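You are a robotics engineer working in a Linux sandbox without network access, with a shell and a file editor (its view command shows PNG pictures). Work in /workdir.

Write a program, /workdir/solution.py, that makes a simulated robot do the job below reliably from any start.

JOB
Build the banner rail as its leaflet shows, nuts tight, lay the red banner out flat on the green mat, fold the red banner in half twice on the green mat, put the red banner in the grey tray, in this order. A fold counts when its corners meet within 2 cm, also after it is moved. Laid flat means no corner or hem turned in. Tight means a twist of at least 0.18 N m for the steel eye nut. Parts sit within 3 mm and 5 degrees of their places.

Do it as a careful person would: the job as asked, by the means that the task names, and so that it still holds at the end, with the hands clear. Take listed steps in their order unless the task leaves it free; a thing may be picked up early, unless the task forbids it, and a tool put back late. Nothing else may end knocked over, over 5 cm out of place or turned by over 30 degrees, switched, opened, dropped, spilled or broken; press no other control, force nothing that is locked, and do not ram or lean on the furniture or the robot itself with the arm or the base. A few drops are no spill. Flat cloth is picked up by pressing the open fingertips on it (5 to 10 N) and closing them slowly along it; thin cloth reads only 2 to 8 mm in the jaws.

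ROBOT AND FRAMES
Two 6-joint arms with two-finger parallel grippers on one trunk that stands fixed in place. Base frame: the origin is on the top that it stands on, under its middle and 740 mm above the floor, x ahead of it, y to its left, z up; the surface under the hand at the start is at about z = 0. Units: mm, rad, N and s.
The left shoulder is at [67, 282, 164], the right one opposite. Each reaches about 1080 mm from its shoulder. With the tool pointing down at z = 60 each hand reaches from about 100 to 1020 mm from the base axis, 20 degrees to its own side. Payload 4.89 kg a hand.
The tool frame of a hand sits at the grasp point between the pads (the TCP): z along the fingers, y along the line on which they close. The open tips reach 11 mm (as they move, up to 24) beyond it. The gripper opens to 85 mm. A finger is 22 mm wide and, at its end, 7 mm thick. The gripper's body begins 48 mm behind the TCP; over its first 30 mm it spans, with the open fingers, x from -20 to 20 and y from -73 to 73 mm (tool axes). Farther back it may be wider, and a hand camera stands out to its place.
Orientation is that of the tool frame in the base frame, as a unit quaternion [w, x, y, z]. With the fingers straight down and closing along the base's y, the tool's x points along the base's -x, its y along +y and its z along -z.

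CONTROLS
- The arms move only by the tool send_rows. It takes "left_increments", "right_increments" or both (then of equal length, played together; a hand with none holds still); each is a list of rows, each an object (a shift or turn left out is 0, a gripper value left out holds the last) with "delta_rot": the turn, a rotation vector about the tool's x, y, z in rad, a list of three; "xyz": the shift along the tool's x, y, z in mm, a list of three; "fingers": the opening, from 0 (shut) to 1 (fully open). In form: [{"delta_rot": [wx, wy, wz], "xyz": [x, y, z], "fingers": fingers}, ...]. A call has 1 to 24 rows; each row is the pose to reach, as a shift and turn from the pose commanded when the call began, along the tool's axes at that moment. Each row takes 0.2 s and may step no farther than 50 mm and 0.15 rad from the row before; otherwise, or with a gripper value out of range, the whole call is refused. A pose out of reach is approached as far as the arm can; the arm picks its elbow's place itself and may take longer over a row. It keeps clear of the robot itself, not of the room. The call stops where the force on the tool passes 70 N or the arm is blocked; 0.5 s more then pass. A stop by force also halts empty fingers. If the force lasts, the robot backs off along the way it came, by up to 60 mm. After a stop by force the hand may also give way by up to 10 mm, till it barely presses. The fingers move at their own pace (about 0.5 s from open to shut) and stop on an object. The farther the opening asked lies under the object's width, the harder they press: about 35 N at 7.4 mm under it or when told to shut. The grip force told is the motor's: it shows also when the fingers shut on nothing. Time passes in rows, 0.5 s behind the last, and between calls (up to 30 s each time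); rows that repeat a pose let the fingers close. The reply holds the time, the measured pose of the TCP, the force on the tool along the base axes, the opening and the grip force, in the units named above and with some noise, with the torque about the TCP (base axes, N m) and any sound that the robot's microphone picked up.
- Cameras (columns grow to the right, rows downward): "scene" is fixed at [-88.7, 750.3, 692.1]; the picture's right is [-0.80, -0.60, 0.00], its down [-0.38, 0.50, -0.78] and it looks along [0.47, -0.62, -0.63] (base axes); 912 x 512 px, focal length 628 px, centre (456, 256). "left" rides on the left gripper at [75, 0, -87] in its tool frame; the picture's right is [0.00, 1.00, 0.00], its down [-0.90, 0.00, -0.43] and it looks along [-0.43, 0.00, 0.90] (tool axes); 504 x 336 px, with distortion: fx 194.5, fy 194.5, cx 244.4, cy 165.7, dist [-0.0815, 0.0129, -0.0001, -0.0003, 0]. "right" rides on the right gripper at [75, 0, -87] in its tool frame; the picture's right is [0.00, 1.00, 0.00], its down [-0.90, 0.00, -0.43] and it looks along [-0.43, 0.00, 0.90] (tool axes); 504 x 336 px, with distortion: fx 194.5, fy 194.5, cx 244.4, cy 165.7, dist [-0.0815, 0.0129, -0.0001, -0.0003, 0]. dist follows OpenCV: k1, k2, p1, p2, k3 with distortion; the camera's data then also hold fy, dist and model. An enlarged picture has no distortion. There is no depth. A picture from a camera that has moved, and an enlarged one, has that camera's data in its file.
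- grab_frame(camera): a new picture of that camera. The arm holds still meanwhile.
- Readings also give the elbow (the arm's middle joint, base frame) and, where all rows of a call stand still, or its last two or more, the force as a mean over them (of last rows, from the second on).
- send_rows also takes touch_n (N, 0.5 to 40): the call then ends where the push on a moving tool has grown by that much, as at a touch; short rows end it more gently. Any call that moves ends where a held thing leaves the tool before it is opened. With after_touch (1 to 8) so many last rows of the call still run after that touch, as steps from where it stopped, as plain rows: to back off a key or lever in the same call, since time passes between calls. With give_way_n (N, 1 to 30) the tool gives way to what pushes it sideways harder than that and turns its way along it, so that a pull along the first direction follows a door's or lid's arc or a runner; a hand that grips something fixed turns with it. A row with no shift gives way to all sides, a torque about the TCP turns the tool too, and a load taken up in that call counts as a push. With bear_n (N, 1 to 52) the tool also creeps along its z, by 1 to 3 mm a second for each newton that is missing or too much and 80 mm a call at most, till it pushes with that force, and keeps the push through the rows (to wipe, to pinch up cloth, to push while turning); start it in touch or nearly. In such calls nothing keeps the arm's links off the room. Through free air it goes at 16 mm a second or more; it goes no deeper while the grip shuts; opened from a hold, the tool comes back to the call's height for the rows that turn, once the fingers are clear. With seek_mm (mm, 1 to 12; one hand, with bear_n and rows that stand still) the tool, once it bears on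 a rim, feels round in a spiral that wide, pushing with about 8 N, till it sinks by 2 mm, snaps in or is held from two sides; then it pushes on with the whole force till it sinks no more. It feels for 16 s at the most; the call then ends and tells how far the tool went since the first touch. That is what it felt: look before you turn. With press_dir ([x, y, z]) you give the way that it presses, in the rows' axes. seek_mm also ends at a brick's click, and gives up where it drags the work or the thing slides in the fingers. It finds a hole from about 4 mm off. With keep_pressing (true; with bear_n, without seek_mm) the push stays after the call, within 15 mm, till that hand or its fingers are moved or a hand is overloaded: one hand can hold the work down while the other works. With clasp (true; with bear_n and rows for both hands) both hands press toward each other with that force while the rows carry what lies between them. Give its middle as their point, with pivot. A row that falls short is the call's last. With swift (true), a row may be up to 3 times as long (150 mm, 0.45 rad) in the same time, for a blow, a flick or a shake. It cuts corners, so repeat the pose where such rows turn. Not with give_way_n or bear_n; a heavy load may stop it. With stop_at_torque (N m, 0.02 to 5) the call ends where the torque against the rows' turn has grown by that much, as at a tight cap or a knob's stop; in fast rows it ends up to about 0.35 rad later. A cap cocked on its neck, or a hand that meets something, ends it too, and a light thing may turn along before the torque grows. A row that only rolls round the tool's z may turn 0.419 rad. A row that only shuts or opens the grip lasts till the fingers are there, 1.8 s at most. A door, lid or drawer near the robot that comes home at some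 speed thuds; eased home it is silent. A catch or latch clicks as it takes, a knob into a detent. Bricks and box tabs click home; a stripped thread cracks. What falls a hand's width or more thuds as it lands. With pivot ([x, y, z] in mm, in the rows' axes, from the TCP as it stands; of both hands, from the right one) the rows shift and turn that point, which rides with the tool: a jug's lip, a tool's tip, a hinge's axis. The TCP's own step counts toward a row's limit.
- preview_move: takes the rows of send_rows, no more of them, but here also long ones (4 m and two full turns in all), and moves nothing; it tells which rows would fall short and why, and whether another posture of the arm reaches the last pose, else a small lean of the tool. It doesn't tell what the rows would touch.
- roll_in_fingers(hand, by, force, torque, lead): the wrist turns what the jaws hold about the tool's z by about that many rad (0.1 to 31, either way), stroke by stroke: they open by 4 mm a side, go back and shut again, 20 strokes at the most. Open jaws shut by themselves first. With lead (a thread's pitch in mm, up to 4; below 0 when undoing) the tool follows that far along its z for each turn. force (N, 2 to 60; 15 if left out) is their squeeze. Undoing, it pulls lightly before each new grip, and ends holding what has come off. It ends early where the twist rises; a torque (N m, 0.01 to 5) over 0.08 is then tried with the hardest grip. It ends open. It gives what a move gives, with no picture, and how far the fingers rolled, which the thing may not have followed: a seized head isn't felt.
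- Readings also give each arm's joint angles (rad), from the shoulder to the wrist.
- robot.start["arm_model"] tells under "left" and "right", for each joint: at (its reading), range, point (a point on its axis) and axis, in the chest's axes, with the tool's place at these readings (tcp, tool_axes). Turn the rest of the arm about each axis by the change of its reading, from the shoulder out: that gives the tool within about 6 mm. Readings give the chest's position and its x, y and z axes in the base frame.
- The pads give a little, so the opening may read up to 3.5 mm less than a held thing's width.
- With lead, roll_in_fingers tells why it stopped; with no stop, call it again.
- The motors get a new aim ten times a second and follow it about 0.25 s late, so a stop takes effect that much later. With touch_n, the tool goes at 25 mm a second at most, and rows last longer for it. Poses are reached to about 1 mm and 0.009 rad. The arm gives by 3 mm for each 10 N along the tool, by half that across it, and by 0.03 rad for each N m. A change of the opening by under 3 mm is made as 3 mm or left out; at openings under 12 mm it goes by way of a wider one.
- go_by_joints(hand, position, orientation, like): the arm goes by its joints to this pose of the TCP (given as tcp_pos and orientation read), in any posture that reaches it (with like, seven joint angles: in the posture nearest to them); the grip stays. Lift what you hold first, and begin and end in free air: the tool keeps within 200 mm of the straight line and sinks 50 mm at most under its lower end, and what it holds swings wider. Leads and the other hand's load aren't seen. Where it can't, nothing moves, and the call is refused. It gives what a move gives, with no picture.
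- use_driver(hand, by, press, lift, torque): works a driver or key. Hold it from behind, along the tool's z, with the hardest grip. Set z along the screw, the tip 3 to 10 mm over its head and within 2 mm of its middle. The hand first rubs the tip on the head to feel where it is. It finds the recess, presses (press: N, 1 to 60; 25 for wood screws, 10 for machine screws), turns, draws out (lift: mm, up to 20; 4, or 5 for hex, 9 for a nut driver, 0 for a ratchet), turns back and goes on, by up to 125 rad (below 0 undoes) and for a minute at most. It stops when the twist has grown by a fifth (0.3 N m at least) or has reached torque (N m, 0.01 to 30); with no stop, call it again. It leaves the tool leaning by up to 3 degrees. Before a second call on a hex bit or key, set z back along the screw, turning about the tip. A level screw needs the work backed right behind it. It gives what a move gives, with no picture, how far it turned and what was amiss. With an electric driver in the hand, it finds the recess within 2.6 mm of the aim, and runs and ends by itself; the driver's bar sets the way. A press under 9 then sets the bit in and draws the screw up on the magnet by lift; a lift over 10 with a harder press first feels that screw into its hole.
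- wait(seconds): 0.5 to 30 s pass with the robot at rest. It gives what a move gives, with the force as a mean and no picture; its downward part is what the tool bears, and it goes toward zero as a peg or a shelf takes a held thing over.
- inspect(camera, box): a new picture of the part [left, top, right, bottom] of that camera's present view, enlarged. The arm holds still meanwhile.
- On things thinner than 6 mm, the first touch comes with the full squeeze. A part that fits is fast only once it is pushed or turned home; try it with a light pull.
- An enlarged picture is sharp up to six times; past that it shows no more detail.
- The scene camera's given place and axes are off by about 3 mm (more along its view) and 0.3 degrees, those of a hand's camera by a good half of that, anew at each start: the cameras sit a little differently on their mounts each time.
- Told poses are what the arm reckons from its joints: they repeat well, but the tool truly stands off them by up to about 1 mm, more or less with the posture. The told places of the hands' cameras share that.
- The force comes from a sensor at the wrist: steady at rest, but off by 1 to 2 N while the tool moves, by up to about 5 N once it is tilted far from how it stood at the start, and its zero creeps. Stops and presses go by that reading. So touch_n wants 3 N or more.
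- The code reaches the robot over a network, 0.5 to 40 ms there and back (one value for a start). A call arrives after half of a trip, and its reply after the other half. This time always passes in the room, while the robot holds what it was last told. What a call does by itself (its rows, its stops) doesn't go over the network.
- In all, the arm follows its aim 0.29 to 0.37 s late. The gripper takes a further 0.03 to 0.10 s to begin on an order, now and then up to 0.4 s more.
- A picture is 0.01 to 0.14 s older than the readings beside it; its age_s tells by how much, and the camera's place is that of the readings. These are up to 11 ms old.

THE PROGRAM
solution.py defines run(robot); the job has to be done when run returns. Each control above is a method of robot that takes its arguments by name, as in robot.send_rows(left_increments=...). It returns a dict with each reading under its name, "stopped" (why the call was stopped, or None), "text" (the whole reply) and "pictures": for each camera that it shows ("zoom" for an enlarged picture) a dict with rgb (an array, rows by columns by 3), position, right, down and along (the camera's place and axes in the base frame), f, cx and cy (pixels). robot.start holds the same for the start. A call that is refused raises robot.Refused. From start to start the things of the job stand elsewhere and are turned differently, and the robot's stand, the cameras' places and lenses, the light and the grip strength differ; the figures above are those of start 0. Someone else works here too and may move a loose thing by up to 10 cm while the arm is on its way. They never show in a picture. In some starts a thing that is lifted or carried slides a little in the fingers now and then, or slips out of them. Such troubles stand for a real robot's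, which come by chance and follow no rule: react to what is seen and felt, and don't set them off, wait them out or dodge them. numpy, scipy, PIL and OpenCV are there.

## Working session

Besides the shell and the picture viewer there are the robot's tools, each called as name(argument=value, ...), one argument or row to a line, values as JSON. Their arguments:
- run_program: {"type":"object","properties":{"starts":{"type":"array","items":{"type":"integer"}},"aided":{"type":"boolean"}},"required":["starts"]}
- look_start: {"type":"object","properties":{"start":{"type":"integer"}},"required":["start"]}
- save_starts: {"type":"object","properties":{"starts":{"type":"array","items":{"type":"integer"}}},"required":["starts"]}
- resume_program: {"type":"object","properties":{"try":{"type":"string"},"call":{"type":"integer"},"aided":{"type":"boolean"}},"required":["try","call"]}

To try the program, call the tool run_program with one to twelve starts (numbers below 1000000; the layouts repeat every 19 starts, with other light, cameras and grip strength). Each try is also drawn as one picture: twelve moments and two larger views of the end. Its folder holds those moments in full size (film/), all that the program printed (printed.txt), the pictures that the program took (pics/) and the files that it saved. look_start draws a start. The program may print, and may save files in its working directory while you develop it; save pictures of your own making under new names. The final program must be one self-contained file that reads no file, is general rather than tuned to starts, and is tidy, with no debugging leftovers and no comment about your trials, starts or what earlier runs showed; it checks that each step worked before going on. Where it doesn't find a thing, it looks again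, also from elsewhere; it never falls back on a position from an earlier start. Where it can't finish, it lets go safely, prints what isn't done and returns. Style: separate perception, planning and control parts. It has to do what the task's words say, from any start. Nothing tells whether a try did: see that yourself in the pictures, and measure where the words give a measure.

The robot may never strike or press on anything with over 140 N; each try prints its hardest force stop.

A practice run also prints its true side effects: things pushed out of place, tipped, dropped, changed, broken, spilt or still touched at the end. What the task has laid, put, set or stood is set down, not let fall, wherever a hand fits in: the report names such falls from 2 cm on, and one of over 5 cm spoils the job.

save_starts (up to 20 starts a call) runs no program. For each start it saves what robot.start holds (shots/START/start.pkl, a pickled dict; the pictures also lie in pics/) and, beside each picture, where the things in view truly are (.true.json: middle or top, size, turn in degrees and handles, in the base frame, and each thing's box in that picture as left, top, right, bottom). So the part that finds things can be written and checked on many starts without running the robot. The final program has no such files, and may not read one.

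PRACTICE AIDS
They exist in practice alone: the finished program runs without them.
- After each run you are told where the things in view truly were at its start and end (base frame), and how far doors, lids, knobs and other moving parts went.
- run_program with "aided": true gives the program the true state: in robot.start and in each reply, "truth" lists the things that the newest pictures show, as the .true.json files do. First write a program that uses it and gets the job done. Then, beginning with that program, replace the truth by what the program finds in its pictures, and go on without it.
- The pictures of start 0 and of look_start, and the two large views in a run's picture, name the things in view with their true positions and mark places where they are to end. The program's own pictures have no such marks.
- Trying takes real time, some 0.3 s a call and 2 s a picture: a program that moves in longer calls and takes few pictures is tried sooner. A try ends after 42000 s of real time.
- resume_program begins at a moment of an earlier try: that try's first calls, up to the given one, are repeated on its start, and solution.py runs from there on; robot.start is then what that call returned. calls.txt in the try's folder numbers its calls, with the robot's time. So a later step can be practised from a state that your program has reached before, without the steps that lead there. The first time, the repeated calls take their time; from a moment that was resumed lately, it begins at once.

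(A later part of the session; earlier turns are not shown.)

```bash
cd /workdir && cat src/70_cloth.py
```

```text
# ======================================================================================
# Control: handling cloth
# ======================================================================================

SURVEY_HALF = vec(200, 340)


class Fingers:
    """Pinches cloth up, carries it and lets it go."""

    def __init__(self, arms, eyes, scene):
        self.arms, self.eyes, self.scene = arms, eyes, scene

    def standby(self):
        return at_height(on_mat(self.scene.mat, 30, 440), 280), tool(ahead_of(self.scene.mat))

    def survey(self):
        """The banner as the right hand sees it from above the mat."""
        arms, mat = self.arms, self.scene.mat
        pose = (at_height(on_mat(mat, -20, 0), 370), tool(ahead_of(mat)))
        if arms.position("left")[1] < pose[0][1] + 120 or norm(arms.position("left") - arms.position("right")) < 300:
            aside = aloft("right", at_height(on_mat(mat, -60, -190), 230), ahead_of(mat))
            arms.travel({"left": self.standby(), "right": aside}, 140, opening=46)
        arms.travel({"left": self.standby(), "right": pose}, 140, opening=46)
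        cloth = find_cloth(self.eyes.area("right", mat.xy, SURVEY_HALF), mat, mat.xy, SURVEY_HALF)
        if cloth is None or cloth.cut_off:
            cloth = find_cloth(self.eyes.whole("right"), mat, mat.xy, vec(330, 620), 2.0)
        if cloth is None:
            raise Mishap("the banner is not to be seen")
        return cloth

    def tips(self, hand):
        position, axes = self.arms.aim[hand]
        return position + TIP_REACH * axes[:, 2]

    def holds(self, hand):
        return self.arms.width(hand) > 0.4

    def carry(self, stages, **options):
        """Follows stages with cloth in the hands that they name."""
        self.arms.follow(stages, **options)
        for hand in HANDS:
            goals = [stage[hand][0] for stage in stages if hand in stage]
            if goals and not self.holds(hand):
                raise Mishap(f"the banner slipped out of the {hand} hand")
            if goals:
                self.arms.expect_at(hand, goals[-1], 15.0)

    def press_and_stroke(self, pinches, force, gap, closing, extra=0.0):
        """Presses the fingertips on the cloth, gap below them, then shuts or opens the jaws slowly."""
        tracks = {}
        for pinch in pinches:
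            (position, axes), opening = self.arms.aim[pinch.hand], pinch.opening
            drift = at_height(pinch.inward, 0) * (pinch.drift * opening / 2 + extra) * (1 if closing else -1)
            tracks[pinch.hand] = [(position, axes, None)] * (3 + math.ceil(gap / 3)) + [
                (position + drift * share, axes, opening * (1 - share if closing else share))
                for share in (1 / 3, 2 / 3, 1, 1)]
        self.arms.play(tracks, bear_n=force)

    def expect_unmoved(self, pinch, cloth, slack):
        """Compares what a hand sees round its spot with the cloth as it was seen before."""
        view = self.eyes.area(pinch.hand, pinch.spot, 100)
        near = find_cloth(view, self.scene.mat, pinch.spot, 100, 2.0)
        if near:
            depths = cloth.depth(near.plan.xy[near.plan.seen])
            inside = near.mask[near.plan.seen]
            if np.mean(np.where(inside, depths < -slack, depths > slack)) < 0.06:
                return
        raise Mishap("the banner is no longer where it was seen")

    def pinch(self, pinches, cloth, thickness=6.0, force=7.0):
        """Pinches the cloth up a little; tells whether each hand has it, and puts it back if not."""
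        arms, over, low = self.arms, {}, {}
        for pinch in pinches:
            axes, reach = pinch.axes, finger_reach(pinch.opening)
            contact = at_height(pinch.spot, MAT_TOP) - reach * axes[:, 2]
            back = (thickness + 11 * abs(axes[2, 0])) / -axes[2, 2]
            over[pinch.hand], low[pinch.hand] = (contact - 80 * axes[:, 2], axes), (contact - back * axes[:, 2],)
        arms.travel(over, 130, opening=pinches[0].opening)
        self.expect_unmoved(pinches[-1], cloth, 1.5 * thickness)
        arms.follow([low], step=30)
        self.press_and_stroke(pinches, force, thickness, True)
        arms.follow([{hand: (arms.position(hand) + 25 * UP,) for hand in low}], step=13)
        caught = all(map(self.holds, low))
        if not caught:
            arms.follow([{hand: (arms.position(hand) - 20 * UP,) for hand in low}], step=20)
            self.unpinch(pinches)
        return caught

    def unpinch(self, pinches, extra=0.0):
        """Sets the fingertips down and spreads the ridge between them."""
        self.press_and_stroke(pinches, 5.0, 6.0, False, extra)
        self.arms.follow([{pinch.hand: (self.arms.position(pinch.hand) + 60 * UP,) for pinch in pinches}], step=30)

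    def recover(self):
        """After a mishap: lays down what is still held."""
        arms, mat = self.arms, self.scene.mat
        holding = [hand for hand in HANDS if 0.4 < arms.width(hand) < 16]
        if holding:
            spread = 130 if len(holding) > 1 else 190
            arms.follow([{hand: aloft(hand, at_height(on_mat(mat, 30, SIDE[hand] * spread), 22), split_yaw(arms.aim[hand][1])[0])
                          for hand in holding}], step=40)
        arms.follow([{hand: (None, None, 46) for hand in HANDS}])


class Spreader:
    """Lays the banner out flat.

    Hung from one corner it trails the opposite one. Laid by these two it shows a third, which has a
    long hem in common with the first; laid by that hem it opens, and the other long hem smooths it.
    """

    def __init__(self, arms, eyes, scene, fingers):
        self.arms, self.eyes, self.scene, self.fingers = arms, eyes, scene, fingers
        self.misses, self.hem_lays, self.held_side, self.drawn_out = 0, 0, 0.0, False

    def spread(self):
        """Lays the banner again and again until it is flat; returns it."""
        for _ in range(24):
            try:
                cloth = self.fingers.survey()
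                sheet = Sheet(cloth, self.scene.mat)
                if sheet.is_flat():
                    return sheet
                if not self.by_hem(cloth):
                    self.by_corners(cloth)
            except Mishap as mishap:
                print("trying again:", mishap)
                self.fingers.recover()
        raise Failed("the banner does not lie flat")

    def pinch(self, pinches, cloth, thickness):
        caught = self.fingers.pinch(pinches, cloth, thickness)
        self.misses = 0 if caught else self.misses + 1
        if not caught:
            raise Mishap("the fingers did not get the banner")

    def by_hem(self, cloth):
        """Lays the banner by the ends of a long hem; tells whether it had one worth taking."""
        if self.misses > 1 or self.hem_lays >= (3 if cloth.area > 0.85 * BANNER_SIZE.prod() else 1):
            return False
        for a, b, side in sorted(long_hems(cloth, self.scene.mat), key=lambda hem: (2 * self.held_side - 1) * hem[2]):
            pinches = [leg_pinch(hand, cloth, tip, [leg_toward(tip, partner.xy, 0.9)], self.scene, 6 * self.misses)
                       for hand, tip, partner in (("left", a, b), ("right", b, a))]
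            if all(pinches) and (side != self.held_side or cloth.area > 0.9 * BANNER_SIZE.prod()):
                self.pinch(pinches, cloth, 7)
                self.hem_lays += 1
                self.lay_by_hem(pinches, side)
                return True
        return False

    def by_corners(self, cloth):
        """Hangs the banner from its likeliest corner and, if that proves to be one, goes on to a hem."""
        first, front, trust = self.take_first_corner(cloth)
        self.hem_lays, self.held_side = 0, 0.0
        self.draw_out(first, cloth.centre)
        self.drawn_out = True
        second = self.take_opposite_corner(430 - 15 * trust)
        if second is None:
            return self.let_go_of(first)
        self.drawn_out = False
        self.lay([second, first], 1, 215, (-150, 120), 440, 0)
        self.fingers.unpinch([second], 20)
        third = self.take_next_corner(first, front)
        if third is None:
            return self.fingers.unpinch([first], 20)
        self.lay_by_hem([third, first], -1)

    def take_first_corner(self, cloth):
        """Returns the right hand's pinch, the face it holds and how far it can be trusted to be at a corner."""
        mat, tips = self.scene.mat, cloth.tips()
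        tail = max(tips, key=lambda tip: tip.xy @ mat.basis[0]) if tips and self.drawn_out else None
        options = []
        for tip in tips:
            legs = sorted(tip.legs[::-1], key=lambda leg: -min(leg.length, 80))
            pinch = leg_pinch("right", cloth, tip, legs, self.scene)
            trust = cornerness(tip) + 1.5 * (tip is tail)
            if pinch and legs[0].length > 0:
                pinch.pull_along(tip.inward)
                options.append((trust + norm(tip.xy - cloth.centre) / 100, pinch, tip.front, trust))
        options = sorted(options, key=lambda option: -option[0])[:2] + [(0, heap_pinch("right", cloth, self.scene), None, 0)]
        options = [option for option in options if option[1]]
        if not options:
            raise Failed("the banner lies out of reach")
        _, pinch, front, trust = options[self.misses % len(options)]
        self.pinch([pinch], cloth, 14)
        return pinch, front, np.clip(trust, 0, 2)

    def draw_out(self, pinch, middle):
        """Lifts the banner until it hangs free, and draws it along the mat as it comes down."""
        mat = self.scene.mat
        change, top = pinch.turn_to_partner(mat), on_mat(mat, 0, 220)
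        stages = [{"right": aloft("right", at_height(xy, height), pinch.yaw - change * share)}
                  for xy, height, share in ((middle, 200, 2 / 3), ((middle + top) / 2, 400, 1 / 3), (top, 490, 0))]
        self.fingers.carry(stages[:2] + [{**stages[2], "rows": 5}, {"rows": 3}], step=60, swing=0.3)
        self.fingers.carry([{"right": aloft("right", at_height(on_mat(mat, 0, left), height), pinch.yaw)}
                            for left, height in ((195, 470), (-30, 270), (-240, 75))], step=45)

    def let_go_of(self, pinch):
        self.arms.follow([{"right": aloft("right", at_height(self.fingers.tips("right"), 18), pinch.yaw)},
                          {"right": (None, None, 46), "rows": 2}], step=30)

    def look_from_left(self, middle, half):
        mat = self.scene.mat
        self.arms.travel({"left": (at_height(on_mat(mat, -25, 120), 310), tool(ahead_of(mat)))}, 200, opening=46)
        if not self.fingers.holds("right"):
            raise Mishap("the banner slipped out of the right hand")
        return find_cloth(self.eyes.area("left", middle, half), mat, middle, half)

    def take_opposite_corner(self, distance):
        """Pinches the trailing corner with the left hand, if it lies at least this far from the right one."""
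        held = self.fingers.tips("right")
        for attempt in range(3):
            cloth = self.look_from_left(on_mat(self.scene.mat, 0, 110), vec(170, 230))
            tips = [(norm(at_height(tip.xy, BANNER_TOP) - held), tip) for tip in cloth.tips()] if cloth else []
            tips = [(reach + 12 * cornerness(tip), tip) for reach, tip in tips if reach > distance - 20 * attempt]
            if not tips:
                return None
            tip = max(tips, key=lambda entry: entry[0])[1]
            toward = unit(held[:2] - tip.xy)
            legs = sorted(tip.legs, key=lambda leg: -min(leg.length, 80) - 20 * leg.along @ toward)
            pinch = leg_pinch("left", cloth, tip, legs, self.scene, 6 * attempt)
            if pinch and self.fingers.pinch([pinch], cloth, 9):
                pinch.pull_along(toward)
                return pinch
        return None

    def take_next_corner(self, first, front):
        """Pinches, with the left hand, the corner that has a long hem in common with the right hand's."""
        mat, held = self.scene.mat, self.fingers.tips("right")[:2]
        for attempt in range(2):
            cloth = self.look_from_left(on_mat(mat, -10, 40), vec(190, 260))
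            tips = [tip for tip in (cloth.tips() if cloth else []) if 330 < norm(tip.xy - held) < 445
                    and (held - tip.xy) @ direction(ahead_of(mat)) > 100 and leg_toward(tip, held, 0.85)]
            tip = max(tips, key=cornerness, default=None)
            if tip is None or cornerness(tip) < 0:
                return None
            pinch = leg_pinch("left", cloth, tip, [leg_toward(tip, held, 0.85)], self.scene, 6 * attempt)
            if pinch and self.fingers.pinch([pinch], cloth, 7):
                slant = first.slant + (math.pi / 4 if tip.front == front else -math.pi / 4)
                first.slant = round(slant / (math.pi / 2)) * math.pi / 2
                return pinch
        return None

    def lay_by_hem(self, pinches, side):
        self.held_side, self.drawn_out = side, False
        self.lay(pinches, side, 250, (-165, 140) if side > 0 else (162, -140), 375, 40)
        self.fingers.unpinch(pinches, 20)

    def abreast(self, pinches, ahead, left, gap, height):
        """A stage with both hands side by side over the mat."""
        return {pinch.hand: aloft(pinch.hand, at_height(on_mat(self.scene.mat, ahead, left + SIDE[pinch.hand] * gap / 2), height), pinch.yaw)
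                for pinch in pinches}

    def tauten(self, stage_for, gap, longest):
        """Widens the gap between the hands until the cloth pulls; returns the gap."""
        arms, way = self.arms, at_height(self.scene.mat.basis[0], 0)
        slack = arms.force("right") - arms.force("left")
        while gap < longest:
            pull = (arms.force("right") - arms.force("left") - slack) @ way / 2
            if pull > 0.9:
                return gap - min(10.0, 2 * pull)
            gap = min(longest, gap + (20 if pull < 0.4 else 10))
            self.fingers.carry([stage_for(gap), {}, {}])
        return gap

    def lay(self, pinches, way, depth, course, longest, left):
        """Lifts the banner by two pinches until it hangs by depth, and draws it over the mat as it comes down."""
        mat, (start, end) = self.scene.mat, course
        tips = {hand: self.fingers.tips(hand) for hand in HANDS}
        gap = min(longest, norm(tips["left"] - tips["right"]))
        changes = {pinch.hand: pinch.turn_to_partner(mat) for pinch in pinches}
        stages = []
        for share, height in ((0.3, 0.5 * depth), (0.65, 0.9 * depth), (1.0, depth + 45)):
            stages.append({})
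            for pinch in pinches:
                goal = on_mat(mat, start, left + SIDE[pinch.hand] * gap / 2)
                xy = goal + (1 - share) * (tips[pinch.hand][:2] - goal)
                stages[-1][pinch.hand] = aloft(pinch.hand, at_height(xy, height), pinch.yaw - (1 - share) * changes[pinch.hand])
        self.fingers.carry(stages + [{"rows": 3}], step=45)
        gap = self.tauten(lambda gap: self.abreast(pinches, start, left, gap, depth + 45), gap, longest)
        stages = [self.abreast(pinches, start + way * ahead, left, gap - 8 * (height < 50), height)
                  for ahead, height in descent(depth, abs(end - start))]
        last = {"rows": 2}
        for pinch in pinches:
            spot = on_mat(mat, end, left + SIDE[pinch.hand] * (gap / 2 - 20))
            axes = stance(pinch.hand, [spot, spot - pinch.inward * 43], pinch.yaw, self.scene)
            axes = aloft(pinch.hand, at_height(spot, 0), pinch.yaw)[1] if axes is None else axes
            last[pinch.hand] = by_tips(at_height(spot, MAT_TOP + 7 + 11 * abs(axes[2, 0])), axes)
        self.fingers.carry(stages + [last], step=42)


class Folder:
    """Folds the banner by lifting it at the line of the fold and drawing it down over the mat."""

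    def __init__(self, arms, eyes, scene, fingers):
        self.arms, self.eyes, self.scene, self.fingers = arms, eyes, scene, fingers

    def pinches(self, ends, insets, leans, opening):
        """Pinches at both ends of a line, closing across it; ends and insets are the left hand's and the right's."""
        pinches = []
        for hand, end, opposite, inset, lean in zip(HANDS, ends, ends[::-1], insets, leans):
            inward = unit(opposite - end)
            yaw = heading(inward if lean < 0 else -inward)
            axes = stance(hand, [end + inward * inset], yaw, self.scene, lean)
            if axes is None:
                raise Mishap("the line of the fold is out of reach")
            pinches.append(Pinch(hand, end + inward * inset, across(inward), yaw, axes, opening, 0.0))
        return pinches

    def held_at(self, pinches, middle, height, way, tilt=0.0):
        """A stage with the held line square to the way, and the hands leaning that way by tilt."""
        line = pinches[0].spot - pinches[1].spot
        turned, stage = wrap(heading(across(way)) - heading(line), math.pi), {}
        for pinch in pinches:
            spot = middle + direction(heading(line) + turned) * SIDE[pinch.hand] * norm(line) / 2
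            axes = leaned(turn(UP * turned) @ pinch.axes, heading(way), tilt)
            stage[pinch.hand] = in_reach(pinch.hand, at_height(spot, height), axes)
        return stage

    def drape(self, pinches, cloth, way, depth, end, run, thickness):
        arms = self.arms
        if not self.fingers.pinch(pinches, cloth, thickness):
            raise Mishap("the fingers did not get the banner")
        start = end - way * run
        stages = [{pinch.hand: (arms.aim[pinch.hand][0] + UP * 0.5 * depth,) for pinch in pinches},
                  self.held_at(pinches, start, depth + 24, way, 0.3)]
        stages += [self.held_at(pinches, start + way * ahead, height, way, tilt)
                   for (ahead, height), tilt in zip(descent(depth, run), (0.35, 0.35, 0.35, 0.6))]
        self.fingers.carry(stages + [self.held_at(pinches, end, 12, way, 0.6)], step=30)
        arms.follow([{pinch.hand: (None, None, 18) for pinch in pinches},
                     {hand: (position - 60 * axes[:, 2],) for hand, (position, axes) in arms.aim.items()}])

    def first_fold(self, sheet):
        mat, (far_left, near_left, near_right, far_right) = self.scene.mat, sheet.corners
        pinches = self.pinches([(far_left + far_right) / 2, (near_left + near_right) / 2], (14, 14), (0.1, -0.1), 50)
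        self.drape(pinches, sheet.cloth, mat.basis[0], 200, on_mat(mat, 5, 160), 275, 6)

    def second_fold(self, sheet):
        mat, (far_left, near_left, near_right, far_right) = self.scene.mat, sheet.corners
        pinches = self.pinches([(far_left + near_left) / 2, (far_right + near_right) / 2], (20, 22), (-0.2, -0.2), 56)
        self.drape(pinches, sheet.cloth, direction(ahead_of(mat)), 120, on_mat(mat, 80, 50), 195, 10)
```

```bash
cd /workdir && cat src/30_banner.py src/45_pinches.py
```

```text
# ======================================================================================
# Perception: the banner
# ======================================================================================

BANNER_SIZE, BANNER_TOP = vec(430, 270), 4.5
OUTLINE_STEP = 2.0

BORDER_INSET = 17.0

# An edge that leaves a tip: its direction, its normal into the cloth, how far it runs straight,
# and whether the border printed on the banner's front runs beside it.
Leg = namedtuple("Leg", "along normal length bordered")
# A place where the outline juts out. If it has two straight legs, xy is where they meet and gap how far
# the cloth stays from there. The first leg lies clockwise of the second; front tells which face is up.
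Tip = namedtuple("Tip", "xy angle inward legs gap front")


def redness(rgb):
    logs = np.log(rgb.astype(np.float32) + 4)
    return logs[..., 0] - logs[..., 1]


def fit_line(points):
    """A point on the best line, its direction from the first point to the last, and the worst miss."""
    middle = points.mean(0)
    along = np.linalg.svd(points - middle, full_matrices=False)[2][0]
    along = along * np.sign(along @ (points[-1] - points[0]))
    return middle, along, float(np.abs((points - middle) @ across(along)).max())


def meet(a, u, b, v):
    return a + u * ((b - a) @ across(v)) / (u @ across(v))


class Cloth:
    """The banner seen from above: its mask in a plan and its outline, counterclockwise."""

    def __init__(self, plan, mask):
        self.plan, self.mask, self.redness = plan, mask, redness(plan.rgb)
        green = plan.seen & (plan.colours()[0] < -0.4)
        self.front_redness = (np.median(self.redness[green]) if green.sum() > 100 else -0.4) + 1.41
        self.area, self.centre = mask.sum() * plan.pitch ** 2, plan.xy[mask].mean(0)
        self.cut_off = bool((morph(mask, cv2.MORPH_DILATE, 2) & ~np.pad(plan.seen[1:-1, 1:-1], 1)).any())
        self.depths = (ndimage.distance_transform_edt(mask) - ndimage.distance_transform_edt(~mask)) * plan.pitch
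        ring = max(cv2.findContours(mask.astype(np.uint8), cv2.RETR_EXTERNAL, cv2.CHAIN_APPROX_NONE)[0], key=len)
        ring = ndimage.gaussian_filter1d(plan.point(ring[::-1, 0]), 1.0, axis=0, mode="wrap")
        lengths = np.r_[0, np.cumsum(np.linalg.norm(np.diff(ring, axis=0), axis=1))]
        marks = np.arange(0, lengths[-1], OUTLINE_STEP)
        self.outline = np.stack([np.interp(marks, lengths, ring[:, k]) for k in (0, 1)], 1)

    def depth(self, points):
        """How far the points lie within the outline; below 0 outside."""
        return self.sample(self.depths, np.atleast_2d(points))

    def stretch(self, index, start, end):
        """The outline from start to end millimetres on from a point of it."""
        steps = np.arange(start, end + np.sign(end - start), np.sign(end - start) * OUTLINE_STEP) / OUTLINE_STEP
        return self.outline[(index + steps.astype(int)) % len(self.outline)]

    def sample(self, image, points):
        return ndimage.map_coordinates(image, np.moveaxis(self.plan.pixel(points), -1, 0)[::-1], order=1, mode="nearest")

    def straight_run(self, index, way):
        """A point on the straight edge that leaves a point of the outline, its direction and its length."""
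        for start, end, slack in ((8, 80, 2.6), (26, 90, 2.2), (8, 80, 4.0), (8, 54, 2.2), (6, 34, 2.0)):
            point, along, miss = fit_line(self.stretch(index, way * start, way * end))
            if miss < slack:
                return point, along, end
        return point, along, 0

    def leg(self, xy, along, normal, length):
        steps = np.arange(26, np.clip(length, 34, 64), 3.0)[:, None, None]
        insets = (BORDER_INSET + np.arange(-5, 6, 1.0))[None, :, None]
        paleness = -self.sample(self.redness, xy + along * steps + normal * insets)
        beside = -self.sample(self.redness, xy + along * steps[:, 0] + normal * 7)
        return Leg(along, normal, length, bool(np.mean(paleness.max(1) - beside > 0.3) > 0.7))

    def tip_at(self, index):
        xy = self.outline[index]
        (a, u, length_u), (b, v, length_v) = (self.straight_run(index, way) for way in (1, -1))
        angle, gap = (heading(v) - heading(u)) % (2 * math.pi), 0.0
        if min(length_u, length_v) > 0 and 1.0 < angle < 2.2 and norm(meet(a, u, b, v) - xy) < 32:
            xy = meet(a, u, b, v)
            gap = float(np.linalg.norm(self.outline - xy, axis=1).min())
        near = self.mask & (np.linalg.norm(self.plan.xy - xy, axis=-1) < 60)
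        legs = (self.leg(xy, u, across(u), length_u), self.leg(xy, v, -across(v), length_v))
        front = np.percentile(self.redness[near & (self.depths > 2)], 65) > self.front_redness
        return Tip(xy, angle, unit(self.plan.xy[near].mean(0) - xy), legs, gap, bool(front))

    def tips(self):
        back, ahead = (np.roll(self.outline, shift, 0) - self.outline for shift in (13, -13))
        angles = (np.arctan2(back[:, 1], back[:, 0]) - np.arctan2(ahead[:, 1], ahead[:, 0])) % (2 * math.pi)
        sharpest = (angles == ndimage.minimum_filter1d(angles, 33, mode="wrap")) & (angles < 2.5)
        return [self.tip_at(index) for index in np.flatnonzero(sharpest)]


def cornerness(tip):
    """How surely a tip is one of the banner's own corners, lying open: above 2 it can be trusted."""
    shorter, longer = sorted(leg.length for leg in tip.legs)
    borders = sum(leg.bordered for leg in tip.legs)
    score = 1.0 + min(shorter, 60) / 40 - (longer < 54) - tip.gap / 25 - max(0.0, abs(tip.angle - math.pi / 2) - 0.12) / 0.2
    return max(score, -1.0) + ((-2.0, -1.0, 2.0)[borders] if tip.front or borders else 0.0)


def find_cloth(view, mat, centre, half, pitch=1.5, z=BANNER_TOP):
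    """The banner within half of centre, or None."""
    plan = Plan(view, centre, half, z, pitch)
    red = plan.seen & (plan.colours()[0] > 0.3)
    on_mat = plan.seen & (mat.outside(plan.xy) < -4) & (redness(cv2.GaussianBlur(plan.rgb, (0, 0), 0.7)) > 0.0)
    mask = morph(red, cv2.MORPH_CLOSE, 4 / pitch) | (on_mat & morph(red, cv2.MORPH_DILATE, 30 / pitch))
    mask = largest(ndimage.binary_fill_holes(morph(mask, cv2.MORPH_OPEN, 1)))
    return Cloth(plan, mask) if mask.sum() * pitch ** 2 > 600 else None


class Sheet:
    """Four straight edges fitted to a cloth: corners far left, near left, near right and far right."""

    def __init__(self, cloth, mat):
        box = box_round(cloth.plan, cloth.mask)
        turned = wrap(box.angle - mat.angle, math.pi / 2)
        frame = Box(box.xy, mat.angle + turned, (0, 0))
        local, self.cloth, self.dents, lines = frame.local(cloth.outline), cloth, [], []
        half = np.ptp(local, axis=0) / 2
        for axis, sign in ((1, -1), (0, 1), (1, 1), (0, -1)):
            along, out = local[:, 1 - axis], sign * local[:, axis]
            edge = (out > 0.3 * half[axis]) & (np.abs(along) < max(half[1 - axis] - 32, 0.5 * half[1 - axis]))
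            points = cloth.outline[edge if edge.sum() > 5 else out > 0].astype(np.float32)
            dx, dy, x, y = cv2.fitLine(points, cv2.DIST_HUBER, 2.0, 0.01, 0.01).ravel()
            lines.append((vec(x, y), vec(dx, dy)))
            self.dents.append(float(np.ptp((points - (x, y)) @ vec(-dy, dx))))
        self.corners = np.array([meet(*lines[k], *lines[(k + 1) % 4]) for k in range(4)])
        self.gaps = [np.linalg.norm(cloth.outline - corner, axis=1).min() for corner in self.corners]
        self.sides = np.linalg.norm(np.roll(self.corners, 1, 0) - self.corners, axis=1)

    def flaw(self, size):
        """By how many millimetres it departs from a rectangle of this size (across the mat, along it)."""
        return max(*self.gaps, *self.dents, *np.abs(self.sides - np.tile(size, 2)))

    def is_flat(self):
        return max(self.gaps) < 10.5 and max(self.dents) < 14 and np.abs(self.sides - np.tile(BANNER_SIZE, 2)).max() < 16

# ======================================================================================
# Planning: where to pinch the banner and how to bring it down
# ======================================================================================

TIP_REACH = finger_reach(0)
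SIDE = {"left": 1.0, "right": -1.0}


class Pinch:
    """Where open jaws are set on the cloth; inward runs from the outer finger to the inner one.

    As the jaws close, the hand moves inward by drift times half the opening: with 1 the inner finger stays put.
    The cloth that is to be pulled taut leaves the jaws at the angle slant from inward.
    """

    def __init__(self, hand, spot, inward, yaw, axes, opening=46.0, drift=1.0):
        self.hand, self.spot, self.inward, self.yaw, self.axes = hand, np.asarray(spot, float), inward, yaw, axes
        self.opening, self.drift, self.slant = opening, drift, 0.0

    def pull_along(self, way):
        self.slant = wrap(heading(way) - heading(self.inward))

    def turn_to_partner(self, mat):
        """Turns so that the pull runs along the mat toward the other hand; returns the angle turned by."""
        change = wrap(ahead_of(mat) - self.slant) - self.yaw
        self.yaw, self.inward = self.yaw + change, direction(heading(self.inward) + change)
        return change


def on_mat(mat, ahead, left):
    return mat.point(left, -ahead)


def ahead_of(mat):
    return mat.angle - math.pi / 2


def by_tips(tips, axes):
    """The pose at which the shut fingertips are at this point."""
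    return tips - TIP_REACH * axes[:, 2], axes


def in_reach(hand, tips, axes):
    """A pose in the air; near its own base the hand has to lean away from it."""
    away = heading(tips[:2] - ARM_BASE[hand])
    for lean in np.arange(0, 0.9, 0.02):
        pose = by_tips(tips, leaned(axes, away, lean))
        if norm((pose[0] - WRIST_TO_TCP * pose[1][:, 2])[:2] - ARM_BASE[hand]) > 278:
            break
    return pose


def aloft(hand, tips, yaw):
    return in_reach(hand, tips, tool(yaw))


def stance(hand, spots, yaw, scene, lean=0.0):
    """Axes with which both fingertips can stand on each spot, leaning as little off lean as can be; or None."""
    for change in (0, 0.12, -0.12, 0.24, -0.24, 0.36, -0.36, 0.48, -0.48, 0.6, -0.6):
        poses = [by_tips(at_height(spot, MAT_TOP), tool(yaw, lean + change)) for spot in spots]
        if all(reach_margin(hand, *pose) > 4 and scene.hand_room(*pose) > 8 and abs(wrist_roll(hand, *pose)) < 2.9
               for pose in poses):
            return poses[0][1]
    return None


def pinch_at(hand, spot, inward, scene, opening=46.0, drift=1.0):
    """A pinch whose inner finger is the one that normally faces the other hand, or None if out of reach."""
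    for way in heading(inward) + vec(0, 0.13, -0.13, 0.26, -0.26):
        yaw = way + SIDE[hand] * math.pi / 2
        axes = stance(hand, [spot, spot + direction(way) * drift * opening / 2], yaw, scene)
        if axes is not None:
            facing = arm_heading(hand, at_height(spot, 0), axes)
            return Pinch(hand, spot, direction(way), facing + wrap(yaw - facing), axes, opening, drift)
    return None


def leg_pinch(hand, cloth, tip, legs, scene, further=0.0):
    """A pinch that closes along a hem beside a tip, on the first of these legs that is in reach."""
    for leg in legs:
        spot = tip.xy + leg.along * (42 + further) + leg.normal * 10
        depth = np.mean(cloth.depth([spot + leg.along * step for step in (-10, 0, 26)]))
        pinch = pinch_at(hand, spot + leg.normal * np.clip(10 - depth, -6, 8), leg.along, scene)
        if pinch:
            return pinch
    return None


def heap_pinch(hand, cloth, scene):
    """A wide pinch into the middle of the cloth."""
    spot = cloth.plan.xy[np.unravel_index(cloth.depths.argmax(), cloth.mask.shape)]
    options = (pinch_at(hand, spot, direction(angle), scene, 70.0, 0.0) for angle in (1.6, 0.8, 2.4, 0.0, 3.1))
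    return next(filter(None, options), None)


def leg_toward(tip, point, agreement):
    """The straight edge of a tip that runs toward a point, or None."""
    leg = max(tip.legs, key=lambda leg: leg.along @ (point - tip.xy))
    return leg if leg.length >= 54 and leg.along @ unit(point - tip.xy) > agreement else None


def long_hems(cloth, mat):
    """Pairs of corners, left and right, with a long hem between them, each with the side it lies on (1: far)."""
    corners, hems = [tip for tip in cloth.tips() if cornerness(tip) > 0.8], []
    for a in corners:
        for b in corners:
            span = b.xy - a.xy
            if -span @ mat.basis[0] > 0.6 * norm(span) and -40 < norm(span) - BANNER_SIZE[0] < 25:
                legs = leg_toward(a, b.xy, 0.93), leg_toward(b, a.xy, 0.93)
                if all(legs) and legs[0].normal @ legs[1].normal > 0:
                    hems.append((a, b, -np.sign(legs[0].normal @ across(span))))
    return hems


def descent(depth, run):
    """How far on and how high the fingertips go to draw out cloth that hangs by depth, its hem trailing at once."""
    return [(0.0, depth + 14), (18.0, depth - 4), (50.0, depth - 24), (run - 22, 28.0)]
```

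```bash
cd /workdir && cat src/10_geometry.py src/50_arms.py src/52_eyes.py
```

```text
import math
from collections import namedtuple

import cv2
import numpy as np
from scipy import ndimage, optimize
from scipy.spatial.transform import Rotation

# ======================================================================================
# Geometry
# ======================================================================================

UP = np.array([0.0, 0.0, 1.0])
TOOL_DOWN = np.diag([-1.0, 1.0, -1.0])
HANDS = ("left", "right")


class Failed(Exception):
    """A step of the job cannot be completed."""


class Mishap(Exception):
    """An attempt went wrong; another one may succeed."""


def vec(*values):
    return np.array(values, float)


def unit(v):
    v = np.asarray(v, float)
    return v / max(np.linalg.norm(v), 1e-9)


def norm(v):
    return float(np.linalg.norm(v))


def at_height(p, z):
    return vec(p[0], p[1], z)


def heading(v):
    return math.atan2(v[1], v[0])


def direction(angle):
    return vec(math.cos(angle), math.sin(angle))


def across(v):
    return vec(-v[1], v[0])


def wrap(angle, period=2 * math.pi):
    return (angle + period / 2) % period - period / 2


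def turn(rotvec):
    return Rotation.from_rotvec(rotvec).as_matrix()


def rotvec_of(matrix):
    return Rotation.from_matrix(matrix).as_rotvec()


def tool(yaw=0.0, pitch=0.0):
    """Tool axes, fingers down. The camera faces along yaw; pitch > 0 leans the hand that way."""
    return turn([0, 0, yaw]) @ turn([0, pitch, 0]) @ TOOL_DOWN


def other(hand):
    return "right" if hand == "left" else "left"


# The arms: base axes, the side on which the wrist is set off, and link lengths.
ARM_BASE = {"left": vec(60, 420), "right": vec(60, -420)}
WRIST_SIDE = {"left": -1.0, "right": 1.0}
WRIST_OFFSET, WRIST_TO_TCP = 133.0, 242.0


def finger_reach(opening):
    """How far the fingertips stand beyond the TCP."""
    return 24.0 - 13.0 * (opening / 85.0) ** 2.5


def arm_heading(hand, position, axes=TOOL_DOWN):
    """The direction in which the arm's plane points when its hand has this pose."""
    wrist = (position - WRIST_TO_TCP * axes[:, 2])[:2] - ARM_BASE[hand]
    return heading(wrist) - WRIST_SIDE[hand] * math.asin(min(1.0, WRIST_OFFSET / norm(wrist)))


def split_yaw(axes):
    """Returns yaw and lean (a rotation vector) with axes = Rz(yaw) turn(lean) TOOL_DOWN."""
    _, _, z, w = Rotation.from_matrix(axes @ TOOL_DOWN).as_quat()
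    yaw = wrap(2 * math.atan2(z, w))
    return yaw, rotvec_of(turn([0, 0, -yaw]) @ axes @ TOOL_DOWN)


def wrist_roll(hand, position, axes):
    return wrap(split_yaw(axes)[0] - arm_heading(hand, position, axes))


def swing_path(hand, start, end, count=12):
    """Poses between two poses that circle the arm's base and keep the wrist within its range."""
    ends = []
    for p, r in (start, end):
        offset = p[:2] - ARM_BASE[hand]
        bearing = wrap(heading(offset) + WRIST_SIDE[hand] * 0.6) - WRIST_SIDE[hand] * 0.6
        facing = bearing + wrap(arm_heading(hand, p, r) - bearing)
        ends.append(np.r_[bearing, norm(offset), p[2], facing + wrist_roll(hand, p, r), split_yaw(r)[1]])
    poses = []
    for k in range(1, count + 1):
        v = ends[0] + (ends[1] - ends[0]) * k / count
        poses.append((at_height(ARM_BASE[hand] + v[1] * direction(v[0]), v[2]),
                      turn([0, 0, v[3]]) @ turn(v[4:]) @ TOOL_DOWN))
    return poses


def leveled(axes):
    return tool(split_yaw(axes)[0])

# ======================================================================================
# Control: the two arms
# ======================================================================================

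class Arms:
    """Moves the hands to poses in the base frame and keeps the newest readings."""

    ROWS = 24
    GIVE = 0.4  # mm for each newton along the tool

    def __init__(self, robot):
        self.robot = robot
        self.state = robot.start
        self.leaflet = None
        self.aim = {hand: (self.position(hand), self.axes(hand)) for hand in HANDS}

    def call(self, control, **arguments):
        reply = getattr(self.robot, control)(**arguments)
        if "left_tcp_pos" in reply:
            self.state = reply
        return reply

    def position(self, hand):
        return np.array(self.state[hand + "_tcp_pos"], float)

    def axes(self, hand):
        w, x, y, z = self.state[hand + "_orientation"]
        return Rotation.from_quat([x, y, z, w]).as_matrix()

    def width(self, hand):
        return float(self.state[hand + "_width"])

    def force(self, hand):
        return np.array(self.state.get(hand + "_mean force", self.state[hand + "_ft_force"]), float)

    def joints(self, hand):
        return np.array(self.state[hand + "_joint angles"], float)

    def rows(self, hand, poses):
        """The rows for poses (position, axes, opening or None), counted from the commanded pose."""
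        p0, r0 = self.aim[hand]
        return [{"xyz": (r0.T @ (p - p0)).tolist(), "delta_rot": rotvec_of(r0.T @ r).tolist(),
                 **({} if opening is None else {"fingers": float(np.clip(opening / 85.0, 0, 1))})}
                for p, r, opening in poses]

    def note_aim(self, hand, asked, stopped, pressing):
        """Keeps track of the commanded pose, which stops and presses move away from the pose asked."""
        (p, r), force = (self.position(hand), self.axes(hand)), self.force(hand)
        if stopped or norm(p - asked[0]) > 2.5 + self.GIVE * norm(force) + 100 * pressing:
            asked = (p, r)
        if pressing:
            self.aim[hand] = (asked[0] + r[:, 2] * ((p - self.GIVE * force - asked[0]) @ r[:, 2]), asked[1])
        else:
            trust = 0.25 * (norm(force) < 2.5)
            self.aim[hand] = (asked[0] + trust * (p - asked[0]), asked[1] @ turn(trust * rotvec_of(asked[1].T @ r)))

    def play(self, tracks, **options):
        """Runs equally long lists of (position, axes, opening or None), one pose a row."""
        for first in range(0, len(next(iter(tracks.values()))), self.ROWS):
            parts = {hand: poses[first:first + self.ROWS] for hand, poses in tracks.items()}
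            reply = self.call("send_rows", **{hand + "_increments": self.rows(hand, poses)
                                              for hand, poses in parts.items()}, **options)
            for hand, poses in parts.items():
                self.note_aim(hand, poses[-1], reply["stopped"], "bear_n" in options)
            if reply["stopped"] or any(norm(self.aim[hand][0] - poses[-1][0]) > 2 for hand, poses in parts.items()):
                break
        return reply

    def follow(self, stages, step=48.0, swing=0.145, **options):
        """Passes through stages, each {hand: (position, axes, opening)}; None keeps a value."""
        hands = [hand for hand in HANDS if any(hand in stage for stage in stages)]
        now = dict(self.aim)
        tracks = {hand: [] for hand in hands}
        for stage in stages:
            legs = {}
            for hand in hands:
                p0, r0 = now[hand]
                p, r, opening = (tuple(stage.get(hand, ())) + (None,) * 3)[:3]
                now[hand] = (p0 if p is None else np.asarray(p, float), r0 if r is None else r)
                legs[hand] = (p0, r0, now[hand][0] - p0, rotvec_of(r0.T @ now[hand][1]), opening)
            pace = stage.get("step", step)
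            count = max([stage.get("rows", 1)] + [
                math.ceil(max(norm(leg[2]) / pace, norm(leg[3]) / swing) - 1e-6) for leg in legs.values()])
            for hand, (p0, r0, shift, rotation, opening) in legs.items():
                tracks[hand] += [(p0 + shift * k / count, r0 @ turn(rotation * k / count), opening)
                                 for k in range(1, count + 1)]
        if max([step] + [stage.get("step", 0) for stage in stages]) > 50 or swing > 0.15:
            options["swift"] = True
        return self.play(tracks, **options)

    def move(self, hand, position=None, axes=None, opening=None, **options):
        return self.follow([{hand: (position, axes, opening)}], **options)

    def shift(self, hand, offset, opening=None, **options):
        return self.move(hand, self.aim[hand][0] + offset, None, opening, **options)

    def roll(self, hand, angle, pace, **options):
        """Turns a hand about its own axis, by pace a row."""
        (p, r), count = self.aim[hand], max(2, math.ceil(abs(angle) / pace))
        return self.play({hand: [(p, r @ turn(UP * angle * k / count), None) for k in range(1, count + 1)]}, **options)

    def route(self, hand, goal, clearance):
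        return plan_route(hand, self.aim[hand], goal, clearance, self.leaflet)

    def travel(self, goals, clearance=140.0, step=90.0, swing=0.3, opening=None):
        """Takes hands to {hand: (position, axes)} in arcs, no lower than clearance on the way."""
        routes = {hand: self.route(hand, goal, clearance) for hand, goal in goals.items()}
        costs = {hand: np.cumsum([0.0] + [
            max(norm(b[0] - a[0]) / step, norm(rotvec_of(a[1].T @ b[1])) / swing, 1e-4)
            for a, b in zip(route, route[1:])]) for hand, route in routes.items()}
        count = math.ceil(max(cost[-1] for cost in costs.values()) + 0.8)
        shares = np.cumsum([0.6] + [1.0] * (count - 2) + [0.6])[:count]
        tracks = {}
        for hand, route in routes.items():
            marks = np.interp(shares / shares[-1] * costs[hand][-1], costs[hand], np.arange(len(route)))
            tracks[hand] = []
            for mark in marks:
                k = min(int(mark), len(route) - 2)
                (p0, r0), (p1, r1), part = route[k], route[k + 1], mark - k
                tracks[hand].append((p0 + (p1 - p0) * part, r0 @ turn(rotvec_of(r0.T @ r1) * part), opening))
        self.play(tracks, **({"swift": True} if step > 48 or swing > 0.145 else {}))
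        for hand, goal in goals.items():
            self.expect_at(hand, goal[0])

    def expect_at(self, hand, position, tolerance=10.0):
        if norm(self.position(hand) - position) > tolerance:
            raise Mishap(f"the {hand} hand did not get where it was sent")

    def can_follow(self, hand, poses):
        rows = self.rows(hand, [(p, r, None) for p, r in poses])
        return self.call("preview_move", **{hand + "_increments": rows})["text"].startswith("every row")

# ======================================================================================
# Control: looking round
# ======================================================================================

class Eyes:
    """Takes pictures with the hand cameras."""

    def __init__(self, arms):
        self.arms = arms
        self.mount = {hand: np.zeros(6) for hand in HANDS}
        self.sample = {hand: (self.whole(hand), arms.position(hand), arms.axes(hand)) for hand in HANDS}

    def whole(self, hand):
        return View(self.arms.call("grab_frame", camera=hand)["pictures"][hand], self.mount[hand])

    def pixels_of(self, hand, points):
        """Where points lie in the hand camera's present view."""
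        view, position, axes = self.sample[hand]
        return view.project((points - self.arms.position(hand)) @ self.arms.axes(hand) @ axes.T + position)

    def enlarge(self, hand, points):
        pixels = self.pixels_of(hand, np.array(points, float))
        size = np.array(self.sample[hand][0].rgb.shape[1::-1])
        low = np.clip(pixels.min(0), 0, size - 40)
        high = np.clip(pixels.max(0), low + 30, size)
        picture = self.arms.call("inspect", camera=hand, box=[*low.tolist(), *high.tolist()])["pictures"]["zoom"]
        return View(picture, self.mount[hand])

    def area(self, hand, centre, half, z=0.0):
        return self.enlarge(hand, [at_height(centre + half * vec(i, j), z) for i in (-1, 1) for j in (-1, 1)])

    def spot(self, hand, point, radius):
        return self.enlarge(hand, circle(point, UP, radius, radius / 2)[:, :3])


PART_RADII = {"flat spacer": 9.0, "tipped spacer": 11.0, "lying nut": 20.0, "standing nut": 15.0}


class Scene:
    """What has been seen on the table; posts are the tops of mounted nuts, missed the grasps that failed."""

    def __init__(self):
        self.mat = self.rail = self.strip = self.leaflet = self.tray = self.overview = None
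        self.parts, self.posts, self.missed = [], [], []

    def floor_at(self, xy):
        return MAT_TOP if self.mat.outside(xy) < 0 else 0.0

    def covered(self):
        """The ground that the rail in its cradle and the loose strip take up."""
        boxes = [Box(self.rail.xy, self.rail.angle, RAIL_SIZE + (16, 16))] if self.rail else []
        return boxes + ([Box(self.strip.xy, self.strip.angle, STRIP_SIZE)] if self.strip else [])

    def hand_room(self, position, axes):
        """How far the body of a hand stays from the leaflet, the finished rail, the tray's rim and the table."""
        points = position + HAND_CORNERS @ axes.T
        gaps = [leaflet_clearance(self.leaflet, position, axes), points[:, 2].min() - MAT_TOP]
        for thing, size, height in ((self.rail, RAIL_SIZE + 16, 85.0), (self.tray, vec(330, 230), 40.0)):
            if thing:
                gaps.append(np.maximum(Box(thing.xy, thing.angle, size).outside(points), points[:, 2] - height).min())
        return min(gaps)

    def rail_is_clear_of(self, part):
        return self.rail is None or self.rail.outside(part.xy) > 0

    def room_at(self, points, wanted):
        """How far the points are from all things but the wanted one."""
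        gaps = [box.outside(points).min() for box in self.covered() if norm(box.xy - wanted.xy) > 10]
        gaps += [np.linalg.norm(points[:, :2] - part.xy, axis=1).min() - PART_RADII[part.kind]
                 for part in self.parts if norm(part.xy - wanted.xy) > 15]
        return min(gaps, default=100.0)

    def forget(self, xy):
        self.parts = [part for part in self.parts if norm(part.xy - xy) > 22]

    def note(self, part):
        self.forget(part.xy)
        self.parts.append(part)

    def free_spot(self, size):
        """A bare box on the mat, as near to the rail as can be; its long side lies across the mat."""
        plan = Plan(self.overview, self.mat.xy, MAT_SIZE / 2, MAT_TOP, 3.0, self.mat.angle)
        taken = plan.xy[morph(plan.colours()[0] > 0.2, cv2.MORPH_OPEN, 1)]
        taken = np.vstack([taken.reshape(-1, 2)] + [part.xy for part in self.parts])
        spots = []
        for along in np.arange(-220, 221, 20):
            for side in (0, 40, -40, 80, -80) if size[0] < 150 else (0,):
                box = Box(self.mat.point(along, side), self.mat.angle - math.pi / 2, size)
                room = min([30.0, *box.outside(taken)])
                reach = min(reach_margin(hand, at_height(box.xy, 30), TOOL_DOWN) for hand in HANDS)
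                spots.append((norm(box.xy - self.rail.xy) - 20 * room - 5 * min(reach, 40), box))
        return min(spots, key=lambda spot: spot[0])[1]
```

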